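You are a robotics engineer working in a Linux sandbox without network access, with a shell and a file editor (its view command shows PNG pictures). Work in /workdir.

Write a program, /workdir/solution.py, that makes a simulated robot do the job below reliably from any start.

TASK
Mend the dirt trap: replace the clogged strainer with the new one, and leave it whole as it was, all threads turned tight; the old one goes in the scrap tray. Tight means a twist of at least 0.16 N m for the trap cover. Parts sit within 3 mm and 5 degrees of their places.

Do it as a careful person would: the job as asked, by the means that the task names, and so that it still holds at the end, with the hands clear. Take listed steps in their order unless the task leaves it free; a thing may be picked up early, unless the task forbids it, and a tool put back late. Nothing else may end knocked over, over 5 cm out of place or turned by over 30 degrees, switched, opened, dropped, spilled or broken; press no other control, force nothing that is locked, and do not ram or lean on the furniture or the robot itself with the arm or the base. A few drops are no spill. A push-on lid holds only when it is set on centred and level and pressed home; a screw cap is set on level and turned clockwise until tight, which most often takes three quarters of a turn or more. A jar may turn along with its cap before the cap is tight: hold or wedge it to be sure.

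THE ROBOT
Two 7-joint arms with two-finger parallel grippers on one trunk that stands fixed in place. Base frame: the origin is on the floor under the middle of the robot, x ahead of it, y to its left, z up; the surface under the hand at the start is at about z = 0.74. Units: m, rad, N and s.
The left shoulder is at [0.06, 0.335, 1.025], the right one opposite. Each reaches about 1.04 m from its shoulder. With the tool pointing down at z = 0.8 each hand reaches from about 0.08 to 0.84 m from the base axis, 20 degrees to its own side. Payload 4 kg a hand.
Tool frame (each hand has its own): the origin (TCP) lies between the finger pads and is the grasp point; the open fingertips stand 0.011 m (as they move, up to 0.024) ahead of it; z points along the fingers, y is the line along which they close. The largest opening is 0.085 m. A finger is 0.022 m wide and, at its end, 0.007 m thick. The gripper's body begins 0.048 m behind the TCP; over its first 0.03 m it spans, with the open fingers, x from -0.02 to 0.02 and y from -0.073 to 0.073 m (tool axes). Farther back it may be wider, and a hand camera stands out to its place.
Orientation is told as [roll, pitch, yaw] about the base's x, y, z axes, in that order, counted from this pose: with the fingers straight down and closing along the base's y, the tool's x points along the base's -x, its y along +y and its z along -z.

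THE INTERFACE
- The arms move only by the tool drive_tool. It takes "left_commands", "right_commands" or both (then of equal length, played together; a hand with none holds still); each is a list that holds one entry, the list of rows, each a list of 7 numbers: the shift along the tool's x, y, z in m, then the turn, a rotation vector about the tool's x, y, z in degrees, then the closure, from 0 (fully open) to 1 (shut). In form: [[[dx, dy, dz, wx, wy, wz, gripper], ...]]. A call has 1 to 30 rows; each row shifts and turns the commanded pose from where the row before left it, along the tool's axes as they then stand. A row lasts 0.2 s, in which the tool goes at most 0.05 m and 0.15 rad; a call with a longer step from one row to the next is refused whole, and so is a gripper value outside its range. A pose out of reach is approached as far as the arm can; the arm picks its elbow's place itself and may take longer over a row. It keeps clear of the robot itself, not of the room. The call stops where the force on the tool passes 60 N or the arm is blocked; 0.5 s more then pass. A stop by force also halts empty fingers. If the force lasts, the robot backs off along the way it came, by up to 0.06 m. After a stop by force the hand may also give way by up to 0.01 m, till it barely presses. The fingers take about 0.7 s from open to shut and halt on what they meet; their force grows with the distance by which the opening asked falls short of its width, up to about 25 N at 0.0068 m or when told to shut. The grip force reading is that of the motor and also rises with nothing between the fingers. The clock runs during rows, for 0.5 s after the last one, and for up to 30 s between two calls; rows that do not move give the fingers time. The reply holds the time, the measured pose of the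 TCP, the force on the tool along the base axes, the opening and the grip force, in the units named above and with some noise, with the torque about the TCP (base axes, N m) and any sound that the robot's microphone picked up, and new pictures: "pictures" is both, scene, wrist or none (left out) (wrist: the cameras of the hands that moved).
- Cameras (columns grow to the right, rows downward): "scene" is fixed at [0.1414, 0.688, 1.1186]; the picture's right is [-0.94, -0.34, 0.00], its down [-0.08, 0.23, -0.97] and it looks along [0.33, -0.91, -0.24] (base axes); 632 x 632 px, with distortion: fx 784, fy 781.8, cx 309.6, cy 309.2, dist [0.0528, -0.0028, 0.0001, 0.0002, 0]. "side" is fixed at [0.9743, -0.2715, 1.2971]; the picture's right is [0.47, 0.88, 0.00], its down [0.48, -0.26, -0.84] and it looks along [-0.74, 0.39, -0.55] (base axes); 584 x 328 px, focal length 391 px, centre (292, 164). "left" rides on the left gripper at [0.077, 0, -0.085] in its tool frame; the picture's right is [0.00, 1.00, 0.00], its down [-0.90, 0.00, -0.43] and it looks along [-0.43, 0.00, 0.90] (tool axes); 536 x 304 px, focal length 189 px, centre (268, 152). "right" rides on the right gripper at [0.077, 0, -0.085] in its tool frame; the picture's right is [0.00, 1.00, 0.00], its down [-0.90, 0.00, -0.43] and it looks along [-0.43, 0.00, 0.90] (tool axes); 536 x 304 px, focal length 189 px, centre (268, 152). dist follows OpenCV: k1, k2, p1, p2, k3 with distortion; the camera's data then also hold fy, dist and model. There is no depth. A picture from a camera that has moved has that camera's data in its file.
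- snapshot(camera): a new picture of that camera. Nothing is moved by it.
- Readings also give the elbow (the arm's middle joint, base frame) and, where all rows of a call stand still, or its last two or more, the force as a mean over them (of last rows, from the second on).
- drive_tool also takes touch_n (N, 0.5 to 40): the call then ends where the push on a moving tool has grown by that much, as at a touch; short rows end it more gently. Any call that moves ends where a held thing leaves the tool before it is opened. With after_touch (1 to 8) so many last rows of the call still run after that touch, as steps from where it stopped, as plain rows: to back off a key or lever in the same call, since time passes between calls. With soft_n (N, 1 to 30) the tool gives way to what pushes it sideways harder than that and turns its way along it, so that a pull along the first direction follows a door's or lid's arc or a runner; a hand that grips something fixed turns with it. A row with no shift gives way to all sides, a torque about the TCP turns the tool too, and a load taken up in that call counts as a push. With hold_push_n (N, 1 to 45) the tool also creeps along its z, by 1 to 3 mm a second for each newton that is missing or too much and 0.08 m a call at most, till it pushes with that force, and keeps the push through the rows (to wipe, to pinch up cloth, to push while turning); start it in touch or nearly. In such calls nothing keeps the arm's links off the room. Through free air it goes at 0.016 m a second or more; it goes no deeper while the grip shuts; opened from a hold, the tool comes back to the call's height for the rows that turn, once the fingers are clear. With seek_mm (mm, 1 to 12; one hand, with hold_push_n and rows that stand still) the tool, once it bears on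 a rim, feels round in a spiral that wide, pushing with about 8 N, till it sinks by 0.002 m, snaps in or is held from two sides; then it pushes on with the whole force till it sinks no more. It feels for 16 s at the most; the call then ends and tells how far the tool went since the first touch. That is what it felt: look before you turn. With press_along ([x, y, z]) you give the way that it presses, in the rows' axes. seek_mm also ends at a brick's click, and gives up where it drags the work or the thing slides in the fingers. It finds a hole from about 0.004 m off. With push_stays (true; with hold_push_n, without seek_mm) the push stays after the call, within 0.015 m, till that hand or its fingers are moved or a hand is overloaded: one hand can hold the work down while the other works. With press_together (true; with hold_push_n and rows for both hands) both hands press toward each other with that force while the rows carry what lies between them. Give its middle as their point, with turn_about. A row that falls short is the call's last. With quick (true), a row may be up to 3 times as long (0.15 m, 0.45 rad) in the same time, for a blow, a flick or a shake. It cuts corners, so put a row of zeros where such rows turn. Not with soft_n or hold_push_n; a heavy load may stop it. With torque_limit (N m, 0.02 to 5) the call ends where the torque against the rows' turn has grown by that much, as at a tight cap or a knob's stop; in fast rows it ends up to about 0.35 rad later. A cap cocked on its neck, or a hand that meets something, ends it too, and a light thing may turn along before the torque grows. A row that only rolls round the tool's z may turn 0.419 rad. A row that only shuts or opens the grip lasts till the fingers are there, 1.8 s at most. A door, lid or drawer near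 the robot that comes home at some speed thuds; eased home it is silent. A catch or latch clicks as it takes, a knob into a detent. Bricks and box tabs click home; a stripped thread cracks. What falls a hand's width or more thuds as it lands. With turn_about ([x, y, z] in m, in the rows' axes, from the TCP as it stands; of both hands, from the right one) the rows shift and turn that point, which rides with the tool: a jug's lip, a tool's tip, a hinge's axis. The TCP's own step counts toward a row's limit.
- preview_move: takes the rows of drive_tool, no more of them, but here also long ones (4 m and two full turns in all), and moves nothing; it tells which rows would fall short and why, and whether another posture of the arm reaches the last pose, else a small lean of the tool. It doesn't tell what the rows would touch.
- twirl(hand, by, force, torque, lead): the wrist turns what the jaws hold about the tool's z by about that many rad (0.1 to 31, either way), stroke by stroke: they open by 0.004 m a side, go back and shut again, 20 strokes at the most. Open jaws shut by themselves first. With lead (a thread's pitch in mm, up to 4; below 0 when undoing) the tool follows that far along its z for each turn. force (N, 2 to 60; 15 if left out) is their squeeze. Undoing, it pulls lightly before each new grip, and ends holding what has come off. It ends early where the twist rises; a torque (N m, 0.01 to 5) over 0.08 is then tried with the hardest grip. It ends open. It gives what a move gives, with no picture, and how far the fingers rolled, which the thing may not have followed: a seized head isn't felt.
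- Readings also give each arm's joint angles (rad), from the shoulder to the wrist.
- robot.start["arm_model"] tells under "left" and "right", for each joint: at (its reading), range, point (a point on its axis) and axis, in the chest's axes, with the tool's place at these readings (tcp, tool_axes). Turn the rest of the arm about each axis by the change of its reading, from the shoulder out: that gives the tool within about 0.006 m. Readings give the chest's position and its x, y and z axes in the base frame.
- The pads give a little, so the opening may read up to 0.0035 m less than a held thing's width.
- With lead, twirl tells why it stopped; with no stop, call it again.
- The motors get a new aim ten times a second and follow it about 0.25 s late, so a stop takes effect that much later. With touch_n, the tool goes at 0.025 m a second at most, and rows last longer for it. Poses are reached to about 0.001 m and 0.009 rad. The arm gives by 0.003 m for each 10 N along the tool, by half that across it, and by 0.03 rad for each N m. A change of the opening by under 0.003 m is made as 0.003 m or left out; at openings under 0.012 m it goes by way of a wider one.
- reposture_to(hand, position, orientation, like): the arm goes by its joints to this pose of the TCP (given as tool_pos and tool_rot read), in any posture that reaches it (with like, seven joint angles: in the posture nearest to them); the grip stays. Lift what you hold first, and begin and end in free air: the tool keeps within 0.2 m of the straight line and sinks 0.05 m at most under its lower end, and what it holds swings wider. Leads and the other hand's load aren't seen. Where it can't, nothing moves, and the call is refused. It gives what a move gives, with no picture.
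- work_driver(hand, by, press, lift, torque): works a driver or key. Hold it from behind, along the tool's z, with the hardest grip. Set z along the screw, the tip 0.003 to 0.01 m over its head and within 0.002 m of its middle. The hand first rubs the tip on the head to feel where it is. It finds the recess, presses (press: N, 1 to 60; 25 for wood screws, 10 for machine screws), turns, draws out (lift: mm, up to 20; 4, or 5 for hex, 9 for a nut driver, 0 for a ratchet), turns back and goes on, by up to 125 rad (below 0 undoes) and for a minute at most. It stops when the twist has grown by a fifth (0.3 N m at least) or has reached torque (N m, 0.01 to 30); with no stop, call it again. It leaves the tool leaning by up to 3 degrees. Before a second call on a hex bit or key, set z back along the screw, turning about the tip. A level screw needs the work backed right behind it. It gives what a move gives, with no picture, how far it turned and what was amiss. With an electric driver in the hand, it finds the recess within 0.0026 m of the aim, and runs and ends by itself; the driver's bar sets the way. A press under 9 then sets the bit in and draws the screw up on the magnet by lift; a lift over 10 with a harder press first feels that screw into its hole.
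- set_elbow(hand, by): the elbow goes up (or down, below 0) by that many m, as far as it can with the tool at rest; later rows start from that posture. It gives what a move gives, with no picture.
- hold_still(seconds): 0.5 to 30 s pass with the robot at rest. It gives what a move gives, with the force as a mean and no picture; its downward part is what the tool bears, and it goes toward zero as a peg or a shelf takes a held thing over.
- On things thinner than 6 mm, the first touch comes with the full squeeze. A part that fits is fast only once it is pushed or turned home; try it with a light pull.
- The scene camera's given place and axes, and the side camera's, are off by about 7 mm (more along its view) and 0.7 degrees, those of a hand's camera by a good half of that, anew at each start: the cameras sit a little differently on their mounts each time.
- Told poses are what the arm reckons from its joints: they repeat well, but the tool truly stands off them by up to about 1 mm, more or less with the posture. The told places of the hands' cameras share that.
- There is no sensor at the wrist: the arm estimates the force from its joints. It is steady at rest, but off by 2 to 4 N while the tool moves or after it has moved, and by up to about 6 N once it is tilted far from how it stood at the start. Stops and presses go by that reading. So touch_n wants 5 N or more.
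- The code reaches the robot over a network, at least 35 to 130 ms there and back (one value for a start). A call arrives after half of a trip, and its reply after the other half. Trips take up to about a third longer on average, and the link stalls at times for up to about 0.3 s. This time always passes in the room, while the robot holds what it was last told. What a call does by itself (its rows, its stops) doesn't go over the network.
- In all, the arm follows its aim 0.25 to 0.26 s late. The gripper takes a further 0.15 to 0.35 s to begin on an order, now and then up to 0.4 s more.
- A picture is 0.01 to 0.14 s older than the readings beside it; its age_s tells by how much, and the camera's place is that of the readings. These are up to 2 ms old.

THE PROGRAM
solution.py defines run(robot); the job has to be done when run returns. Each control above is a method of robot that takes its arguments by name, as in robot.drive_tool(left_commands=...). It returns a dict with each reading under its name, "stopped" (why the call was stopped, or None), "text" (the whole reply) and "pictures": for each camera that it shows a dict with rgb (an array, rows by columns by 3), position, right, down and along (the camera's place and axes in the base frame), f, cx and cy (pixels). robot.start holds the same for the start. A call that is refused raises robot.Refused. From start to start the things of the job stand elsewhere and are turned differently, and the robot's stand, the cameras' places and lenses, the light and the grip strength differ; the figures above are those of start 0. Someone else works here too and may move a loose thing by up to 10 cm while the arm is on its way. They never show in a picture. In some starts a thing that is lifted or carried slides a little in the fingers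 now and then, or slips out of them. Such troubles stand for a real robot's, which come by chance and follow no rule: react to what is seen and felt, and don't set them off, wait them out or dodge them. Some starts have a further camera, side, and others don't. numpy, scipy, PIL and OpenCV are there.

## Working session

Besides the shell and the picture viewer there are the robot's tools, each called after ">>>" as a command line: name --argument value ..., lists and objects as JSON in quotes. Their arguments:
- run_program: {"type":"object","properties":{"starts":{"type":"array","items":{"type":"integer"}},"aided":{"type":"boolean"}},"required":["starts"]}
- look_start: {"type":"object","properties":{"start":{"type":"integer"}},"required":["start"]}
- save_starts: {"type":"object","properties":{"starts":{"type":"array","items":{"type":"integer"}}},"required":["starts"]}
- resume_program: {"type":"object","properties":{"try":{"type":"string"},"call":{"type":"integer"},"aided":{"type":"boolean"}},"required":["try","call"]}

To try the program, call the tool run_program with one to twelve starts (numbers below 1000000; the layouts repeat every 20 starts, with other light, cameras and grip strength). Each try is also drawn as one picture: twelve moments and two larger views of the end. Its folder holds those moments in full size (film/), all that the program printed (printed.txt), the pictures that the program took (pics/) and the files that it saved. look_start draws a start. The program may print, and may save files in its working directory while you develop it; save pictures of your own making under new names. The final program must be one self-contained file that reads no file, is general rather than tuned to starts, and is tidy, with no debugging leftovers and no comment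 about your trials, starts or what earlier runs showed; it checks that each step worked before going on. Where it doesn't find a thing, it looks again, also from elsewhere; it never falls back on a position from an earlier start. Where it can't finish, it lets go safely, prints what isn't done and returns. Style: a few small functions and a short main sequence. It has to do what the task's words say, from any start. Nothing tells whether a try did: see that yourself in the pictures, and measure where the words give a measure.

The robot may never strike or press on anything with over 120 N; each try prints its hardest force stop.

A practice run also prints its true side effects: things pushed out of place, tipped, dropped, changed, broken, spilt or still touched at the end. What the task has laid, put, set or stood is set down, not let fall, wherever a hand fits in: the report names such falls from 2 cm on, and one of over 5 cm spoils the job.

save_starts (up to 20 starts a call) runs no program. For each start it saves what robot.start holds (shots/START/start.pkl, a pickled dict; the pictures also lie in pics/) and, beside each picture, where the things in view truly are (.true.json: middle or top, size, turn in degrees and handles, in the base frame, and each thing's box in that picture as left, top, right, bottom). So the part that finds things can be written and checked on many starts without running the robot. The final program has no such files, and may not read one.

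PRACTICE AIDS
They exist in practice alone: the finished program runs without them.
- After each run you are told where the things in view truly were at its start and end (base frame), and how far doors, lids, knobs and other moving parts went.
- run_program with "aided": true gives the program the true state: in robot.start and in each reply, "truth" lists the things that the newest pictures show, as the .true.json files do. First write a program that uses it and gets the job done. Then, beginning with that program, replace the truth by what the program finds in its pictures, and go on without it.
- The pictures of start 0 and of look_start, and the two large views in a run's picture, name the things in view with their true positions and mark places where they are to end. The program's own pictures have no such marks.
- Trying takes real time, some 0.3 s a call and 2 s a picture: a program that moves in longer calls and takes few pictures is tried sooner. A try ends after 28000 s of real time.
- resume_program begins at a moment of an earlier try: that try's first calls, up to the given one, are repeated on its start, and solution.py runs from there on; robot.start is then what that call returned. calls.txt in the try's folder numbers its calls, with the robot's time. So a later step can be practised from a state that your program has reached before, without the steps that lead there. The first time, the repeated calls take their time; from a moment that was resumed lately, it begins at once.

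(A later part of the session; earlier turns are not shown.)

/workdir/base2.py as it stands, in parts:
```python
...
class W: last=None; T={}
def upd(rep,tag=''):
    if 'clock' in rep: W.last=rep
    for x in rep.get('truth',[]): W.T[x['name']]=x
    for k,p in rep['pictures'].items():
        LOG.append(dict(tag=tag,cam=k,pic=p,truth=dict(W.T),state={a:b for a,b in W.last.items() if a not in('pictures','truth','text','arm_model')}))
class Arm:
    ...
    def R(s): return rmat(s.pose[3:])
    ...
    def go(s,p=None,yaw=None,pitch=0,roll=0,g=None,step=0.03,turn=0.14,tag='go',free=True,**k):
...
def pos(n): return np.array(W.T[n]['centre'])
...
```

```bash
cd /workdir; d=$(ls -d runs/*_start1 | tail -1); grep -v '^\.\.\.\|^trim\|^grip t\|^near' $d/printed.txt | cut -c1-210
```

```text
repose t 7.9 l [0.3598, 0.4497, 1.0605, 0.002, 0.0, 3.5102] F [2.5, -2.2, -1.6] Tz -0.07 q37 [-0.347, -0.005] w 0.0853 0.0  
    q [-0.716  0.056 -0.347  1.761  0.017  1.33  -0.005]
repose t 16.2 r [0.47, -0.0902, 0.9696, 0.002, -0.003, 3.6802] F [1.2, -0.6, -1.1] Tz -0.12 q37 [-0.106, -0.035] w 0.0853 0.0  
    q [ 0.457  0.464 -0.106  1.51   0.054  1.175 -0.035]
calib t 17.1 r [0.4698, -0.09, 0.9504, 0.001, 0.003, 3.6792] F [-1.2, -1.0, -0.8] Tz -0.06 q37 [-0.105, -0.038] w 0.0853 0.0  
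calib t 20.2 r [0.4696, -0.0897, 0.8696, 0.0, 0.0, 5.4832] F [0.3, -1.7, -0.2] Tz -0.17 q37 [-0.539, 1.471] w 0.0853 0.0  
calib t 22.6 r [0.4695, -0.0902, 0.8698, 0.0, 0.304, 4.5812] F [-2.6, -0.8, 0.1] Tz -0.12 q37 [-0.494, 1.021] w 0.0853 0.1  
calib t 25.4 r [0.4692, -0.0892, 0.8804, 0.297, 0.0, 3.6792] F [-1.1, -1.0, -1.4] Tz -0.18 q37 [0.195, -0.279] w 0.0853 0.0  
calib t 28.1 r [0.4702, -0.0893, 0.8796, -0.002, -0.3, 2.78] F [-0.9, 0.4, -0.2] Tz -0.01 q37 [0.19, -0.562] w 0.0853 0.0  
calib t 30.5 r [0.47, -0.0893, 0.8701, -0.005, -0.002, 1.883] F [-1.1, 0.3, -0.7] Tz -0.26 q37 [0.506, -1.473] w 0.0853 0.0  
calib t 33.6 r [0.4703, -0.0895, 0.86, -0.001, 0.0, 3.6822] F [-0.1, 0.2, -0.2] Tz -0.32 q37 [0.031, 0.037] w 0.0853 0.1  
calib t 34.6 r [0.4701, -0.0899, 0.8214, -0.002, -0.002, 3.6792] F [-1.2, -0.6, -1.5] Tz -0.05 q37 [0.028, 0.035] w 0.0853 0.1  
back t 36.2 r [0.47, -0.089, 0.8225, -0.004, 0.002, 2.277] F [-0.8, -1.2, -0.2] Tz -0.2 q37 [1.007, -0.672] w 0.0772 0.1 HELD trap  [ 0.7  0.7 10.5] tilt 0 yaw 180.0 z 0.79 
undo t 41.2 r [0.47, -0.0898, 0.8227, 0.005, 0.002, 5.0892] F [-3.7, 2.0, -2.5] Tz -0.32 q37 [-0.93, 0.73] w 0.0492 36.4 HELD trap  [-0.2 -0.1  9.7] tilt 0 yaw -19.0 z 0.791 
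back t 45.2 r [0.4704, -0.0901, 0.8237, 0.0, -0.002, 2.273] F [-2.7, -0.4, -1.5] Tz -0.21 q37 [0.693, -0.883] w 0.0765 0.1 HELD trap  [-0.3  0.2 10.7] tilt 0 yaw -19.0 z 0.791 
undo t 50.7 r [0.4702, -0.09, 0.823, 0.002, -0.002, 5.0842] F [-1.4, 0.2, -1.6] Tz -0.24 q37 [-0.756, 0.845] w 0.05 36.2 HELD trap  [ 0.1 -0.2  9. ] tilt 0 yaw 142.0 z 0.792 
back t 54.3 r [0.47, -0.0897, 0.8238, 0.0, 0.0, 2.283] F [-2.5, -1.0, 0.2] Tz -0.26 q37 [1.171, -0.576] w 0.0768 0.1 HELD trap  [0.2 0.2 9.8] tilt 0 yaw 142.0 z 0.792 
undo t 59.7 r [0.4703, -0.0901, 0.8249, -0.002, -0.004, 5.0822] F [-1.3, 0.5, -0.8] Tz -0.25 q37 [-0.763, 0.841] w 0.0492 36.4 HELD trap  [ 0.2 -0.2  9.9] tilt 0 yaw -58.0 z 0.793 
back t 63.6 r [0.4699, -0.0904, 0.825, 0.0, 0.002, 2.276] F [0.1, -0.4, -2.0] Tz -0.11 q37 [0.693, -0.887] w 0.0772 0.1 HELD trap  [-0.3 -0.3 10. ] tilt 0 yaw -58.0 z 0.793 
undo t 69.0 r [0.4699, -0.0895, 0.8256, 0.0, 0.002, 5.0822] F [0.3, 0.3, -0.8] Tz -0.32 q37 [-0.737, 0.864] w 0.0492 36.5 HELD trap  [-0.5 -0.1  9.6] tilt 0 yaw 102.0 z 0.794 
back t 73.0 r [0.4697, -0.0903, 0.8256, 0.0, -0.002, 2.276] F [-1.5, -0.6, 1.0] Tz -0.19 q37 [0.604, -0.946] w 0.0765 0.0 HELD trap  [-0.  -0.4  9.6] tilt 0 yaw 102.0 z 0.794 
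undo t 78.3 r [0.4698, -0.0898, 0.827, 0.001, -0.003, 5.0802] F [-2.2, 1.5, -1.4] Tz -0.23 q37 [-0.787, 0.824] w 0.05 36.5 HELD trap  [-0.2  0.1 10. ] tilt 0 yaw -97.0 z 0.795 
back t 82.1 r [0.4703, -0.0896, 0.8262, -0.004, -0.002, 2.285] F [-1.9, -0.6, -1.7] Tz -0.31 q37 [1.15, -0.586] w 0.0768 0.2 HELD trap  [0.1 0.5 9.2] tilt 0 yaw -97.0 z 0.795 
undo t 87.3 r [0.4701, -0.0899, 0.8272, 0.002, 0.003, 5.0792] F [-1.3, 1.9, 0.5] Tz -0.17 q37 [-0.791, 0.829] w 0.0492 36.5 HELD trap  [-0.1 -0.1 10.2] tilt 0 yaw 64.0 z 0.795 
back t 91.1 r [0.4699, -0.0903, 0.8273, -0.004, 0.002, 2.278] F [-0.5, -0.7, 0.0] Tz -0.09 q37 [1.15, -0.595] w 0.0772 0.1 HELD trap  [-0.2 -0.2 10.3] tilt 0 yaw 64.0 z 0.795 
undo t 96.3 r [0.4703, -0.0904, 0.8289, -0.002, -0.002, 5.0822] F [0.0, 1.4, 0.0] Tz -0.17 q37 [-0.794, 0.831] w 0.0496 36.8 HELD trap  [ 0.5 -0.1 10.9] tilt 0 yaw -136.0 z 0.796 
pull t 97.2 r [0.4704, -0.0904, 0.8327, -0.002, -0.004, 5.0792] F [1.7, 0.6, -1.2] Tz -0.24 q37 [-0.796, 0.833] w 0.0496 36.3 HELD trap  [ 0.6 -0.2 10.7] tilt 0 yaw -136.0 z 0.8 
lifted trap cover t 98.0 r [0.4703, -0.0901, 0.846, -0.002, -0.002, 5.0792] F [-0.4, -0.5, -1.5] Tz -0.43 q37 [-0.81, 0.848] w 0.0496 36.4 HELD trap  [ 0.2 -0.2 10. ] tilt 0 yaw -136.0 z 0.813 
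lifted trap cover t 98.7 r [0.4705, -0.0905, 0.8593, -0.002, -0.004, 5.0792] F [0.5, -0.4, -0.4] Tz -0.36 q37 [-0.824, 0.864] w 0.0496 36.2 HELD trap  [-0.6  0.3 10.3] tilt 0 yaw -136.0 z 0.827 
lifted trap cover t 99.5 r [0.4701, -0.0903, 0.8721, -0.002, -0.002, 5.0792] F [-0.1, -0.6, -1.3] Tz -0.17 q37 [-0.838, 0.878] w 0.0492 34.9 HELD trap  [ 0.3  0.  10.1] tilt 0 yaw -140.0 z 0.84 
half t 100.6 r [0.411, -0.0626, 0.8726, -0.002, 0.005, 5.0792] F [0.2, -1.6, -0.8] Tz -0.09 q37 [-0.846, 0.747] w 0.0492 34.5 HELD trap  [ 0.5  0.2 10.6] tilt 0 yaw -140.0 z 0.84 
carried trap cover t 103.0 r [0.3524, -0.0347, 0.8722, -0.003, 0.004, 3.9482] F [-0.9, -1.3, -1.1] Tz -0.07 q37 [-0.555, -0.33] w 0.0492 34.9 HELD trap  [ 0.2  0.7 10.2] tilt 0 yaw 155.0 z 0.84 
aim t 103.8 r [0.3524, -0.0342, 0.872, -0.003, 0.004, 3.9392] F [-0.9, -1.0, -1.4] Tz -0.02 q37 [-0.553, -0.337] w 0.0492 34.8 HELD trap  [ 0.5  0.3 10. ] tilt 0 yaw 155.0 z 0.839 
low trap cover t 105.6 r [0.3513, -0.0338, 0.8384, 0.004, -0.002, 3.9392] F [0.1, 0.6, -0.6] Tz -0.15 q37 [-0.506, -0.386] w 0.0348 1.4 HELD trap  [-1.6  1.  75.4] tilt 1 yaw 144.0 z 0.741 STOP stopped in row 4
SLIPPED trap cover
slipped t 107.2 r [0.3511, -0.0336, 0.8999, -0.002, 0.002, 3.9412] F [-0.3, 0.4, 0.1] Tz -0.23 q37 [-0.571, -0.302] w 0.0853 0.1  
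{'name': 'trap cover', 'centre': [0.353, -0.037, 0.762], 'size': [0.05, 0.05, 0.044], 'yaw': 144.0, 'tilt': 0, 'foot_top_z': [0.74, 0.784]}
go t 108.0 r [0.3508, -0.034, 0.8791, -0.004, 0.0, 3.9412] F [0.3, -1.1, 0.5] Tz 0.02 q37 [-0.55, -0.323] w 0.0853 0.0  
over trap cover t 108.7 r [0.3536, -0.0367, 0.8801, 0.004, 0.0, 3.9322] F [-1.1, -2.5, -0.1] Tz -0.05 q37 [-0.545, -0.326] w 0.0853 0.0  
gripped trap cover t 115.5 r [0.3528, -0.0366, 0.7724, -0.006, 0.003, 3.9432] F [-0.9, 0.7, -0.5] Tz -0.16 q37 [-0.403, -0.433] w 0.0496 36.2 HELD trap  [-0.2  0.5 10.4] tilt 0 yaw 144.0 z 0.74 
lifted trap cover t 116.9 r [0.353, -0.0367, 0.8067, 0.003, 0.002, 3.9412] F [-0.9, -0.3, 1.0] Tz -0.34 q37 [-0.447, -0.4] w 0.0388 0.1 HELD trap  [ 0.4 -0.6 44.7] tilt 0 yaw 146.0 z 0.74 STOP stopped in row 3 
SLIPPED trap cover
slipped t 118.8 r [0.353, -0.0363, 0.9, 0.0, 0.0, 3.9432] F [1.0, -0.7, -0.7] Tz -0.25 q37 [-0.548, -0.281] w 0.0853 0.1  
{'name': 'trap cover', 'centre': [0.361, -0.044, 0.762], 'size': [0.05, 0.05, 0.044], 'yaw': 146.0, 'tilt': 0, 'foot_top_z': [0.74, 0.784]}
go t 119.5 r [0.3523, -0.0367, 0.8797, 0.0, -0.002, 3.9442] F [-0.8, 0.5, -1.6] Tz -0.05 q37 [-0.529, -0.302] w 0.0853 0.1  
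over trap cover t 120.3 r [0.3617, -0.0439, 0.88, 0.0, 0.0, 3.9062] F [-0.8, 1.3, -1.5] Tz -0.16 q37 [-0.517, -0.304] w 0.0853 0.0  
gripped trap cover t 127.0 r [0.3614, -0.044, 0.7721, 0.001, 0.005, 3.9092] F [-0.4, -0.4, 0.9] Tz -0.26 q37 [-0.372, -0.422] w 0.0488 35.5 HELD trap  [-0.3 -0.3 10.1] tilt 0 yaw 146.0 z 0.74 
lifted trap cover t 128.2 r [0.361, -0.044, 0.8061, 0.001, 0.005, 3.9092] F [-1.3, 0.5, -3.3] Tz -0.31 q37 [-0.442, -0.403] w 0.0488 35.9 HELD trap  [-0.1 -0.  10.1] tilt 0 yaw 146.0 z 0.774 
lifted trap cover t 129.3 r [0.3612, -0.0442, 0.8388, -0.001, 0.003, 3.9092] F [-0.9, -0.7, -1.3] Tz 0.01 q37 [-0.487, -0.36] w 0.0488 36.0 HELD trap  [-0.  -0.3  9.8] tilt 0 yaw 146.0 z 0.807 
lifted trap cover t 130.5 r [0.3611, -0.0439, 0.872, -0.002, 0.002, 3.9092] F [0.1, -1.4, -1.2] Tz -0.29 q37 [-0.522, -0.318] w 0.0384 0.0 HELD trap  [  6.2 -67.1 110.1] tilt 1 yaw 142.0 z 0.74 STOP stopped in 
SLIPPED trap cover
slipped t 131.9 r [0.3612, -0.0442, 0.8997, 0.0, 0.0, 3.9092] F [-0.8, -0.9, -2.0] Tz -0.2 q37 [-0.545, -0.284] w 0.0853 0.2  
{'name': 'trap cover', 'centre': [0.319, 0.008, 0.762], 'size': [0.05, 0.05, 0.044], 'yaw': 141.0, 'tilt': 0, 'foot_top_z': [0.74, 0.784]}
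FAILED gave up
```

```bash
cd /workdir && ls && cat lib2.py && echo ------------- && sed -n '/^# ---/,$p' base2.py | head -5; wc -l base2.py lib2.py
```

```text
base1.py
base2.py
dump.py
lib0.py
lib1.py
lib2.py
mont.py
pics
runs
sheet.py
shots
showlog.py
solution.py
start0
tq.py
import numpy as np, cv2, pickle, json
from scipy.spatial.transform import Rotation as Rot
R0=np.diag([-1.,1,-1])
def rmat(rpy): return Rot.from_euler('xyz',rpy).as_matrix()@R0
def wrap(a): return (a+np.pi)%(2*np.pi)-np.pi
LOG=[]
class W: last=None; T={}
def upd(rep,tag=''):
    if 'clock' in rep: W.last=rep
    for x in rep.get('truth',[]): W.T[x['name']]=x
    for k,p in rep['pictures'].items():
        LOG.append(dict(tag=tag,cam=k,pic=p,truth=dict(W.T),state={a:b for a,b in W.last.items() if a not in('pictures','truth','text','arm_model')}))
class Arm:
    def __init__(s,robot,name):
        s.r=robot; s.n=name; s.g=0.; s.held=None
        s.sg=1 if name=='right' else -1
        s.sh=np.array([0.06,-0.335*s.sg]); s.aim=s.pose
    def az(s,p): d=np.array(p[:2])-s.sh; return np.arctan2(d[1],d[0])
    def mid(s,p): return s.az(p)+np.pi
    @property
    def q(s): return np.array(W.last[s.n+'_joint angles'])
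    @property
    def pose(s):
        p=np.array(W.last[s.n+'_tool_pos']); r=np.array(W.last[s.n+'_tool_rot'])
        g=s.mid(p)+s.sg*s.q[6]; r[2]=g+wrap(r[2]-g)
        return np.r_[p,r]
    @property
    def p(s): return s.pose[:3]
    @property
    def R(s): return rmat(s.pose[3:])
    @property
    def w(s): return W.last[s.n+'_grip_width']
    def show(s,tag):
        l=W.last; n=s.n; h=''
        if s.held and s.held in W.T:
            t=W.T[s.held]; h='HELD %s %s tilt %s yaw %s z %s'%(s.held[:5],np.round(s.R.T@(t['centre']-s.p)*1000,1),t['tilt'],t['yaw'],t['foot_top_z'][0])
        print(tag,'t',l['clock'],n[0],np.round(s.pose,4).tolist(),'F',l[n+'_contact_force'],'Tz',l[n+'_ft_torque'][2],'q37',s.q[[2,6]].tolist(),'w',l[n+'_grip_width'],l[n+'_grasp_force'],h,'STOP %s'%l['stopped'][:90] if l['stopped'] else '')
        extra=[x for x in l['text'].split('\n') if not x.startswith(('left_','right_','clock','chest','stopped')) and 'joints allow' not in x]
        if extra: print('    ',extra)
    def go(s,p=None,yaw=None,pitch=0,roll=0,g=None,step=0.03,turn=0.14,tag='go',free=True,**k):
        if g is not None: s.g=g
        a=s.aim; b=np.r_[a[:3] if p is None else p,roll,pitch,a[5] if yaw is None else yaw]
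        n=int(max(1,np.ceil(np.linalg.norm((b-a)[:3])/step),np.ceil(np.abs((b-a)[3:]).sum()/turn)))
        P=np.linspace(a,b,n+1); rows=[]
        for u,v in zip(P,P[1:]):
            Ru=rmat(u[3:]); rows.append([*map(float,Ru.T@(v-u)[:3]),*map(float,Rot.from_matrix(Ru.T@rmat(v[3:])).as_rotvec(degrees=True)),float(s.g)])
        for i in range(0,n,30):
            upd(s.r.drive_tool(**{s.n+'_commands':[rows[i:i+30]]},**k),tag); s.show(tag)
            if W.last['stopped'] or 'out of reach' in W.last['text']: s.aim=s.pose; return False
        s.aim=b+(0.4*(s.pose-b) if free else 0)
        return True
    def rel(s,d,**k):
        a=s.aim; return s.go(a[:3]+d,a[5]+k.pop('dyaw',0),a[4],a[3],**k)
    def grip(s,g,tag='grip',**k): return s.rel([0,0,0],g=g,tag=tag,free=False,**k)
    def repose(s,p,twist=0,tag='repose'):
        like=[s.sg*s.az(p),0.7,0,1.5,0,1.0,s.sg*twist]
        upd(s.r.reposture_to(hand=s.n,position=list(map(float,p)),orientation=[0,0,float(wrap(s.mid(p)+twist))],like=list(map(float,like)))); s.aim=s.pose; s.show(tag); print('    q',s.q)
-------------
  148 base2.py
   57 lib2.py
  205 total
```

```bash
cd /workdir && cat base2.py && cat sheet.py showlog.py tq.py dump.py
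```

```text
import numpy as np, cv2, pickle, json
from scipy.spatial.transform import Rotation as Rot
R0=np.diag([-1.,1,-1])
def rmat(rpy): return Rot.from_euler('xyz',rpy).as_matrix()@R0
def wrap(a): return (a+np.pi)%(2*np.pi)-np.pi
LOG=[]
class W: last=None; T={}
def upd(rep,tag=''):
    if 'clock' in rep: W.last=rep
    for x in rep.get('truth',[]): W.T[x['name']]=x
    for k,p in rep['pictures'].items():
        LOG.append(dict(tag=tag,cam=k,pic=p,truth=dict(W.T),state={a:b for a,b in W.last.items() if a not in('pictures','truth','text','arm_model')}))
class Arm:
    def __init__(s,robot,name):
        s.r=robot; s.n=name; s.g=0.; s.held=None
        s.sg=1 if name=='right' else -1
        s.sh=np.array([0.06,-0.335*s.sg]); s.aim=s.pose
    def az(s,p): d=np.array(p[:2])-s.sh; return np.arctan2(d[1],d[0])
    def mid(s,p): return s.az(p)+np.pi
    @property
    def q(s): return np.array(W.last[s.n+'_joint angles'])
    @property
    def pose(s):
        p=np.array(W.last[s.n+'_tool_pos']); r=np.array(W.last[s.n+'_tool_rot'])
        g=s.mid(p)+s.sg*s.q[6]; r[2]=g+wrap(r[2]-g)
        return np.r_[p,r]
    @property
    def p(s): return s.pose[:3]
    @property
    def R(s): return rmat(s.pose[3:])
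    @property
    def w(s): return W.last[s.n+'_grip_width']
    def show(s,tag):
        l=W.last; n=s.n; h=''
        if s.held and s.held in W.T:
            t=W.T[s.held]; h='HELD %s %s tilt %s yaw %s z %s'%(s.held[:5],np.round(s.R.T@(t['centre']-s.p)*1000,1),t['tilt'],t['yaw'],t['foot_top_z'][0])
        print(tag,'t',l['clock'],n[0],np.round(s.pose,4).tolist(),'F',l[n+'_contact_force'],'Tz',l[n+'_ft_torque'][2],'q37',s.q[[2,6]].tolist(),'w',l[n+'_grip_width'],l[n+'_grasp_force'],h,'STOP %s'%l['stopped'][:90] if l['stopped'] else '')
        extra=[x for x in l['text'].split('\n') if not x.startswith(('left_','right_','clock','chest','stopped')) and 'joints allow' not in x]
        if extra: print('    ',extra)
    def go(s,p=None,yaw=None,pitch=0,roll=0,g=None,step=0.03,turn=0.14,tag='go',free=True,**k):
        if g is not None: s.g=g
        a=s.aim; b=np.r_[a[:3] if p is None else p,roll,pitch,a[5] if yaw is None else yaw]
        n=int(max(1,np.ceil(np.linalg.norm((b-a)[:3])/step),np.ceil(np.abs((b-a)[3:]).sum()/turn)))
        P=np.linspace(a,b,n+1); rows=[]
        for u,v in zip(P,P[1:]):
            Ru=rmat(u[3:]); rows.append([*map(float,Ru.T@(v-u)[:3]),*map(float,Rot.from_matrix(Ru.T@rmat(v[3:])).as_rotvec(degrees=True)),float(s.g)])
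        for i in range(0,n,30):
            upd(s.r.drive_tool(**{s.n+'_commands':[rows[i:i+30]]},**k),tag); s.show(tag)
            if W.last['stopped'] or 'out of reach' in W.last['text']: s.aim=s.pose; return False
        s.aim=b+(0.4*(s.pose-b) if free else 0)
        return True
    def rel(s,d,**k):
        a=s.aim; return s.go(a[:3]+d,a[5]+k.pop('dyaw',0),a[4],a[3],**k)
    def grip(s,g,tag='grip',**k): return s.rel([0,0,0],g=g,tag=tag,free=False,**k)
    def repose(s,p,twist=0,tag='repose'):
        like=[s.sg*s.az(p),0.7,0,1.5,0,1.0,s.sg*twist]
        upd(s.r.reposture_to(hand=s.n,position=list(map(float,p)),orientation=[0,0,float(wrap(s.mid(p)+twist))],like=list(map(float,like)))); s.aim=s.pose; s.show(tag); print('    q',s.q)
class Lost(Exception): pass
def pos(n): return np.array(W.T[n]['centre'])
def pick(A,n,trap):
    for k in range(4):
        c=pos(n); top=W.T[n]['foot_top_z'][1]
        if W.T[n]['tilt']>10: print('FALLEN',W.T[n]); raise RuntimeError('fallen')
        d=trap-c[:2]; yaw=A.mid(c)
        if np.linalg.norm(d)>0.03 and np.linalg.norm(d)<0.11: yaw+=(np.arctan2(d[1],d[0])-yaw+np.pi/2)%np.pi-np.pi/2
        A.go([*A.aim[:2],0.88],g=0.2 if 'str' in n else 0); A.go([c[0],c[1],0.88],yaw,tag='over '+n,pictures='wrist')
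        gz=top+(0.002 if 'str' in n else -0.012)
        ok=True
        for z in (top+0.05,top+0.03,top+0.022,gz):
            A.go([c[0],c[1],z],yaw,step=0.01,tag='near '+n,pictures='wrist')
            if np.linalg.norm(pos(n)-c)>0.003: print('MOVED',n,c,pos(n)); ok=False; break
        if ok:
            A.held=n; A.grip(1,tag='gripped '+n,pictures='wrist'); return
    raise Lost(n)
def chk(A):
    if A.w<0.027 or 'left the tool' in (W.last['stopped'] or ''): raise Lost(A.held)
def carry(A,xy,z,tag=''):
    z0=A.aim[2]
    for zz in np.linspace(z0,z,4)[1:]:
        A.go([*A.aim[:2],zz],step=0.015,tag='lifted '+A.held,pictures='wrist' if zz==z else 'none'); chk(A)
    p0=A.aim[:3].copy(); p1=np.array([*xy,z])
    A.go((p0+p1)/2,tag='half'); chk(A)
    A.go(p1,A.mid(p1),tag='carried '+A.held,pictures='wrist'); chk(A)
def place(A,xy,zfoot):
    t=W.T[A.held]; off=np.array(t['centre'])-A.p; dz=A.p[2]-t['foot_top_z'][0]
    A.go([*(xy-off[:2]),A.aim[2]],tag='aim')
    A.go([*(xy-off[:2]),zfoot+dz+0.008],step=0.01,touch_n=8,tag='low '+A.held,pictures='wrist'); chk(A)
    A.go([*(xy-off[:2]),zfoot+dz-0.008],step=0.002,touch_n=6,tag='touch'); chk(A)
def release(A):
    A.grip(0.3 if 'str' in A.held else 0); n=A.held; A.held=None
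    A.go([*A.aim[:2],0.87],tag='left '+n,pictures='wrist'); print('   ',W.T[n])
def transfer(A,n,trap,dest,zfoot,held=False):
    for k in range(3):
        try:
            if not held: pick(A,n,trap)
            carry(A,dest(),0.872); place(A,dest(),zfoot); return
        except Lost:
            print('SLIPPED',n); held=False; A.held=None
            A.go([*A.aim[:2],0.9],g=0,tag='slipped',pictures='both'); print(W.T[n])
    raise RuntimeError('gave up')
def job(robot):
    upd(robot.start,'start')
    c=pos('trap cover')[:2]
    R=Arm(robot,'right'); L=Arm(robot,'left')
    tray=np.array(W.T['trap scrap']['top'][:2])
    far=lambda A:max(np.linalg.norm(tray-A.sh)-0.03,np.linalg.norm(pos('new strainer')[:2]-A.sh))
    A,B=sorted((R,L),key=far)
    B.repose([0.36,np.sign(B.sh[1])*0.45,1.06])
    A.repose([*c,0.97]); m=A.mid(c)
    for dp,tw,pi,ro in (((0,0,0.95),0,0,0),((0,0,0.87),1.8,0,0),((0,0,0.87),0.9,0.3,0),((0,0,0.88),0,0,0.3),((0,0,0.88),-0.9,-0.3,0),((0,0,0.87),-1.8,0,0),((0,0,0.86),0,0,0),((0,0,0.822),0,0,0)):
        A.go(np.array([*c,0])+dp,m+tw,pi,ro,tag='calib',pictures='wrist')
    A.held='trap cover'; z=0.822
    for i in range(10):
        A.go([*c,z],m-1.4,g=0.1,turn=0.4,tag='back'); A.go([*c,z],m-1.4,tag='trim')
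        A.grip(1)
        A.rel([0,0,0.0009],dyaw=2.8,turn=0.3,free=False,tag='undo'); z+=0.0009
        if i>=6:
            z0=A.p[2]; A.rel([0,0,0.004],free=False,tag='pull')
            if A.p[2]-z0>0.003 and pos('trap cover')[2]>0.8195: break
            A.rel([0,0,-0.004],free=False)
        A.grip(0.1)
    best=None
    for a in np.arange(0,6.28,0.3):
        q=c+0.13*np.array([np.cos(a),np.sin(a)])
        s=min(np.linalg.norm(q-tray)-0.07,np.linalg.norm(q-pos('new strainer')[:2]),0.12)-0.05*np.linalg.norm(q-A.sh)
        if best is None or s>best[0]: best=(s,q)
    transfer(A,'trap cover',c,lambda:best[1],0.74,held=True); release(A)
    def tr():
        t=np.array(W.T['trap scrap']['top'][:2]); d=A.sh-t; return t+0.025*d/np.linalg.norm(d)
    transfer(A,'clogged strainer',c,tr,0.744); release(A)
    transfer(A,'new strainer',c,lambda:c,0.77); release(A)
    transfer(A,'trap cover',c,lambda:c,0.796)
    z=0.828
    for i in range(10):
        if i:
            A.grip(0.1); A.go([*c,z],m+1.4,turn=0.4,tag='back'); A.go([*c,z],m+1.4,tag='trim'); A.grip(1)
        a=A.aim[5]-(m-1.4)
        ok=A.rel([0,0,-a*0.002/6.283],dyaw=-a,turn=0.1,free=False,tag='screw',torque_limit=0.3); z-=a*0.002/6.283
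        if not ok: break
    A.grip(0); A.held=None
    A.go([*A.aim[:2],0.86],m,tag='end',pictures='both')
def run(robot):
    try: job(robot)
    except (Lost,RuntimeError) as e:
        print('FAILED',e); upd(robot.hold_still(seconds=2)); 
        for k in ('scene','right','left'): upd(robot.snapshot(camera=k),'lost')
    pickle.dump(LOG,open('log.pkl','wb'))
    print('.'*3000)
import sys, cv2, numpy as np, glob, os
# usage: sheet.py dir cols scale names...
d=sys.argv[1]; cols=int(sys.argv[2]); s=float(sys.argv[3]); names=sys.argv[4:]
fs=[]
for n in names: fs+=sorted(glob.glob(os.path.join(d,n+'.png')))
ims=[]
for f in fs:
    im=cv2.imread(f); im=cv2.resize(im,(int(536*s),int(304*s)) if im.shape[0]<400 else (int(304*s*im.shape[1]/im.shape[0]),int(304*s)),interpolation=cv2.INTER_CUBIC if s>1 else cv2.INTER_AREA)
    c=np.zeros((int(304*s),int(536*s),3),np.uint8); c[:,:im.shape[1]]=im[:,:c.shape[1]]
    cv2.putText(c,os.path.basename(f)[:-4],(4,16),0,0.5,(0,255,255),1); ims.append(c)
while len(ims)%cols: ims.append(np.zeros_like(ims[0]))
cv2.imwrite('pics/a.png',np.vstack([np.hstack(ims[k:k+cols]) for k in range(0,len(ims),cols)]))
import sys
for l in open(sys.argv[1]+'/printed.txt'):
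    if l.startswith('[{'):
        for t in eval(l):
            if t['name'] in('trap cover','clogged strainer','new strainer'): print('      TRUE',t['name'],t['centre'],t['yaw'],t['tilt'],t['foot_top_z'])
    elif 'joints allow' in l and l.count("',")==0 and l.count('",')==0: pass
    else: print(l.rstrip())
import sys,re
for l in open(sys.argv[1]+'/printed.txt'):
    m=re.match(r'(\w+) t \S+ right \[.*?, .*?, (.*?)\] \[.*?, .*?, (.*?)\] F \[.*?, .*?, (.*?)\] T \[.*?, .*?, (.*?)\].* w (\S+).*yaw (\S+)(.*)',l)
    print(' '.join(m.groups()) if m else l.rstrip())
import pickle, json, glob, numpy as np
for i in range(20):
    s=pickle.load(open(f'shots/{i}/start.pkl','rb'))
    th={}
    for f in glob.glob(f'shots/{i}/pics/*.true.json'):
        for t in json.load(open(f))['things']: th[t['name']]=t
    print(i,list(s['pictures']),'L',s['left_tool_pos'],s['left_tool_rot'],'R',s['right_tool_pos'],s['right_tool_rot'], s['chest position'])
    for n,t in th.items(): print('    ',n,t.get('centre',t.get('top')),t['size'],t['yaw'])
```

```bash
cd /workdir && ls runs | tail -30; grep -n "screw\|end " runs/011_start11/printed.txt | tail -20; ls runs/011_start11 runs/011_start11/pics | head -80
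```

```text
002_start0
003_start0
004_start0
005_start0
006_start0
006_start1
006_start10
006_start11
006_start2
006_start3
006_start4
006_start5
006_start6
006_start7
006_start8
006_start9
007_start11
008_start11
009_start3
010_start3
011_start1
011_start11
114:screw t 185.0 l [0.4199, 0.0097, 0.8284, 0.003, 0.002, 1.012] F [1.1, -0.9, -2.9] Tz 0.22 q37 [-0.096, 1.339] w 0.0493 39.1 HELD trap  [-0.3  0.  10.4] tilt 0 yaw 74.0 z 0.796 
119:screw t 197.6 l [0.4205, 0.0107, 0.8273, 0.001, 0.002, 1.007] F [1.7, 2.3, -0.1] Tz 0.05 q37 [0.51, 1.787] w 0.0496 39.8 HELD trap  [ 0.8  0.  10.3] tilt 0 yaw -86.0 z 0.795 
124:screw t 214.3 l [0.42, 0.0104, 0.8262, 0.0, 0.0, 1.009] F [0.4, -1.6, 0.4] Tz 0.05 q37 [0.871, 2.03] w 0.0496 38.6 HELD trap  [ 0.3 -0.2 10.2] tilt 0 yaw 113.0 z 0.794 
129:screw t 229.7 l [0.42, 0.0103, 0.8261, 0.0, -0.002, 1.01] F [1.9, -0.3, 0.4] Tz 0.2 q37 [0.962, 2.08] w 0.0487 39.7 HELD trap  [ 0.3 -0.2 11.1] tilt 0 yaw -47.0 z 0.793 
134:screw t 245.3 l [0.42, 0.0106, 0.8245, 0.0, -0.002, 1.009] F [0.6, -1.7, -3.6] Tz -0.03 q37 [0.997, 2.108] w 0.0496 39.2 HELD trap  [ 0.5 -0.3 10.5] tilt 0 yaw 153.0 z 0.792 
139:screw t 259.6 l [0.4199, 0.0102, 0.8241, -0.005, -0.001, 1.009] F [2.3, 2.1, -0.2] Tz 0.12 q37 [1.04, 2.138] w 0.0496 39.6 HELD trap  [ 0.1 -0.1 11.1] tilt 0 yaw -8.0 z 0.791 
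144:screw t 276.6 l [0.4197, 0.01, 0.8231, 0.0, 0.0, 1.003] F [1.0, 0.3, -2.7] Tz 0.04 q37 [1.059, 2.157] w 0.0493 39.3 HELD trap  [-0.2 -0.3 11.1] tilt 0 yaw -168.0 z 0.79 
149:screw t 287.0 l [0.4194, 0.01, 0.823, 0.002, 0.0, 3.1802] F [0.2, 0.6, -0.3] Tz -0.26 q37 [1.45, 0.175] w 0.0499 39.6 HELD trap  [ 0.6  0.  11. ] tilt 0 yaw 156.0 z 0.79 STOP stopped in row 7 (left hand): the torque grew by the amount asked; the commanded pose is n
151:end t 290.1 l [0.4197, 0.0095, 0.8599, 0.001, 0.002, 2.414] F [1.1, 0.3, -0.6] Tz 0.0 q37 [1.391, 0.86] w 0.0847 0.0  
runs/011_start11:
calls.txt
film
film.png
log.pkl
pics
printed.txt
solution.py

runs/011_start11/pics:
000_left.json
000_left.png
000_right.json
000_right.png
000_scene.json
000_scene.png
000_side.json
000_side.png
005_left.json
005_left.png
006_left.json
006_left.png
007_left.json
007_left.png
009_left.json
009_left.png
010_left.json
010_left.png
012_left.json
012_left.png
013_left.json
013_left.png
015_left.json
015_left.png
063_left.json
063_left.png
066_left.json
066_left.png
068_left.json
068_left.png
072_left.json
072_left.png
075_left.json
075_left.png
076_left.json
076_left.png
077_left.json
077_left.png
078_left.json
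078_left.png
079_left.json
079_left.png
080_left.json
080_left.png
084_left.json
084_left.png
086_left.json
086_left.png
088_left.json
088_left.png
092_left.json
092_left.png
094_left.json
094_left.png
096_left.json
096_left.png
097_left.json
097_left.png
098_left.json
098_left.png
099_left.json
099_left.png
100_left.json
100_left.png
104_left.json
104_left.png
106_left.json
106_left.png
108_left.json
108_left.png
```

View /workdir/start0/pics/000_side.png

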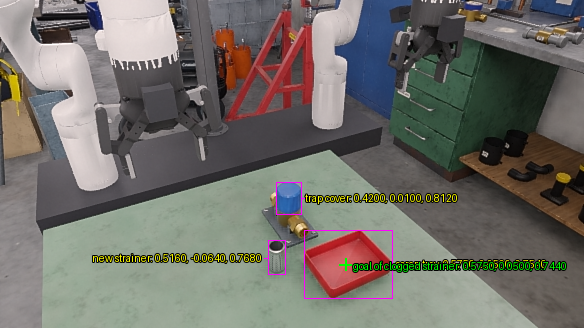

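```bash
cd /workdir && python - <<'E'
s=open('base2.py').read()
s=s.replace("LOG=[]\n","LOG=[]\nimport builtins\nTXT=[]; EV=[]\ndef print(*a): TXT.append(' '.join(map(str,a)))\ndef event(*a): print(*a); EV.append(' '.join(map(str,a)))\n",1)
s=s.replace("    for k in range(3):\n        try:\n            if not held","    for k in range(9):\n        try:\n            if not held")
s=s.replace("print('SLIPPED',n); held=False; A.held=None\n            A.go([*A.aim[:2],0.9],g=0,tag='slipped',pictures='both'); print(W.T[n])",
"p0=A.p; t0=W.last['clock']; held=False; A.held=None\n            A.go([*A.aim[:2],0.9],g=0,tag='slipped',pictures='wrist'); upd(A.r.hold_still(seconds=1)); upd(A.r.snapshot(camera=A.n),'slipped2'); t=W.T[n]; event('SLIP',n,'t',t0,'at',np.round(p0,3),'->',t['centre'],'tilt',t['tilt'])")
s=s.replace("print('MOVED',n,c,pos(n))","event('MOVED',n,c,pos(n))").replace("print('FALLEN',W.T[n])","event('FALLEN',n)")
s=s.replace("print('FAILED',e)","event('FAILED',e)")
s=s.replace("    print('.'*3000)","    open('log.txt','w').write('\\n'.join(TXT)); builtins.print('\\n'.join(EV))")
s=s.replace("    t=W.T[A.held]; off=","    t=W.T[A.held]; event('inhand',A.held[:5],np.round(A.R.T@(t['centre']-A.p)*1000,1),'tilt',t['tilt']); off=")
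open('base3.py','w').write(s); open('solution.py','w').write(s)
E
python -c "import base3"
```

```text
(no output)
```

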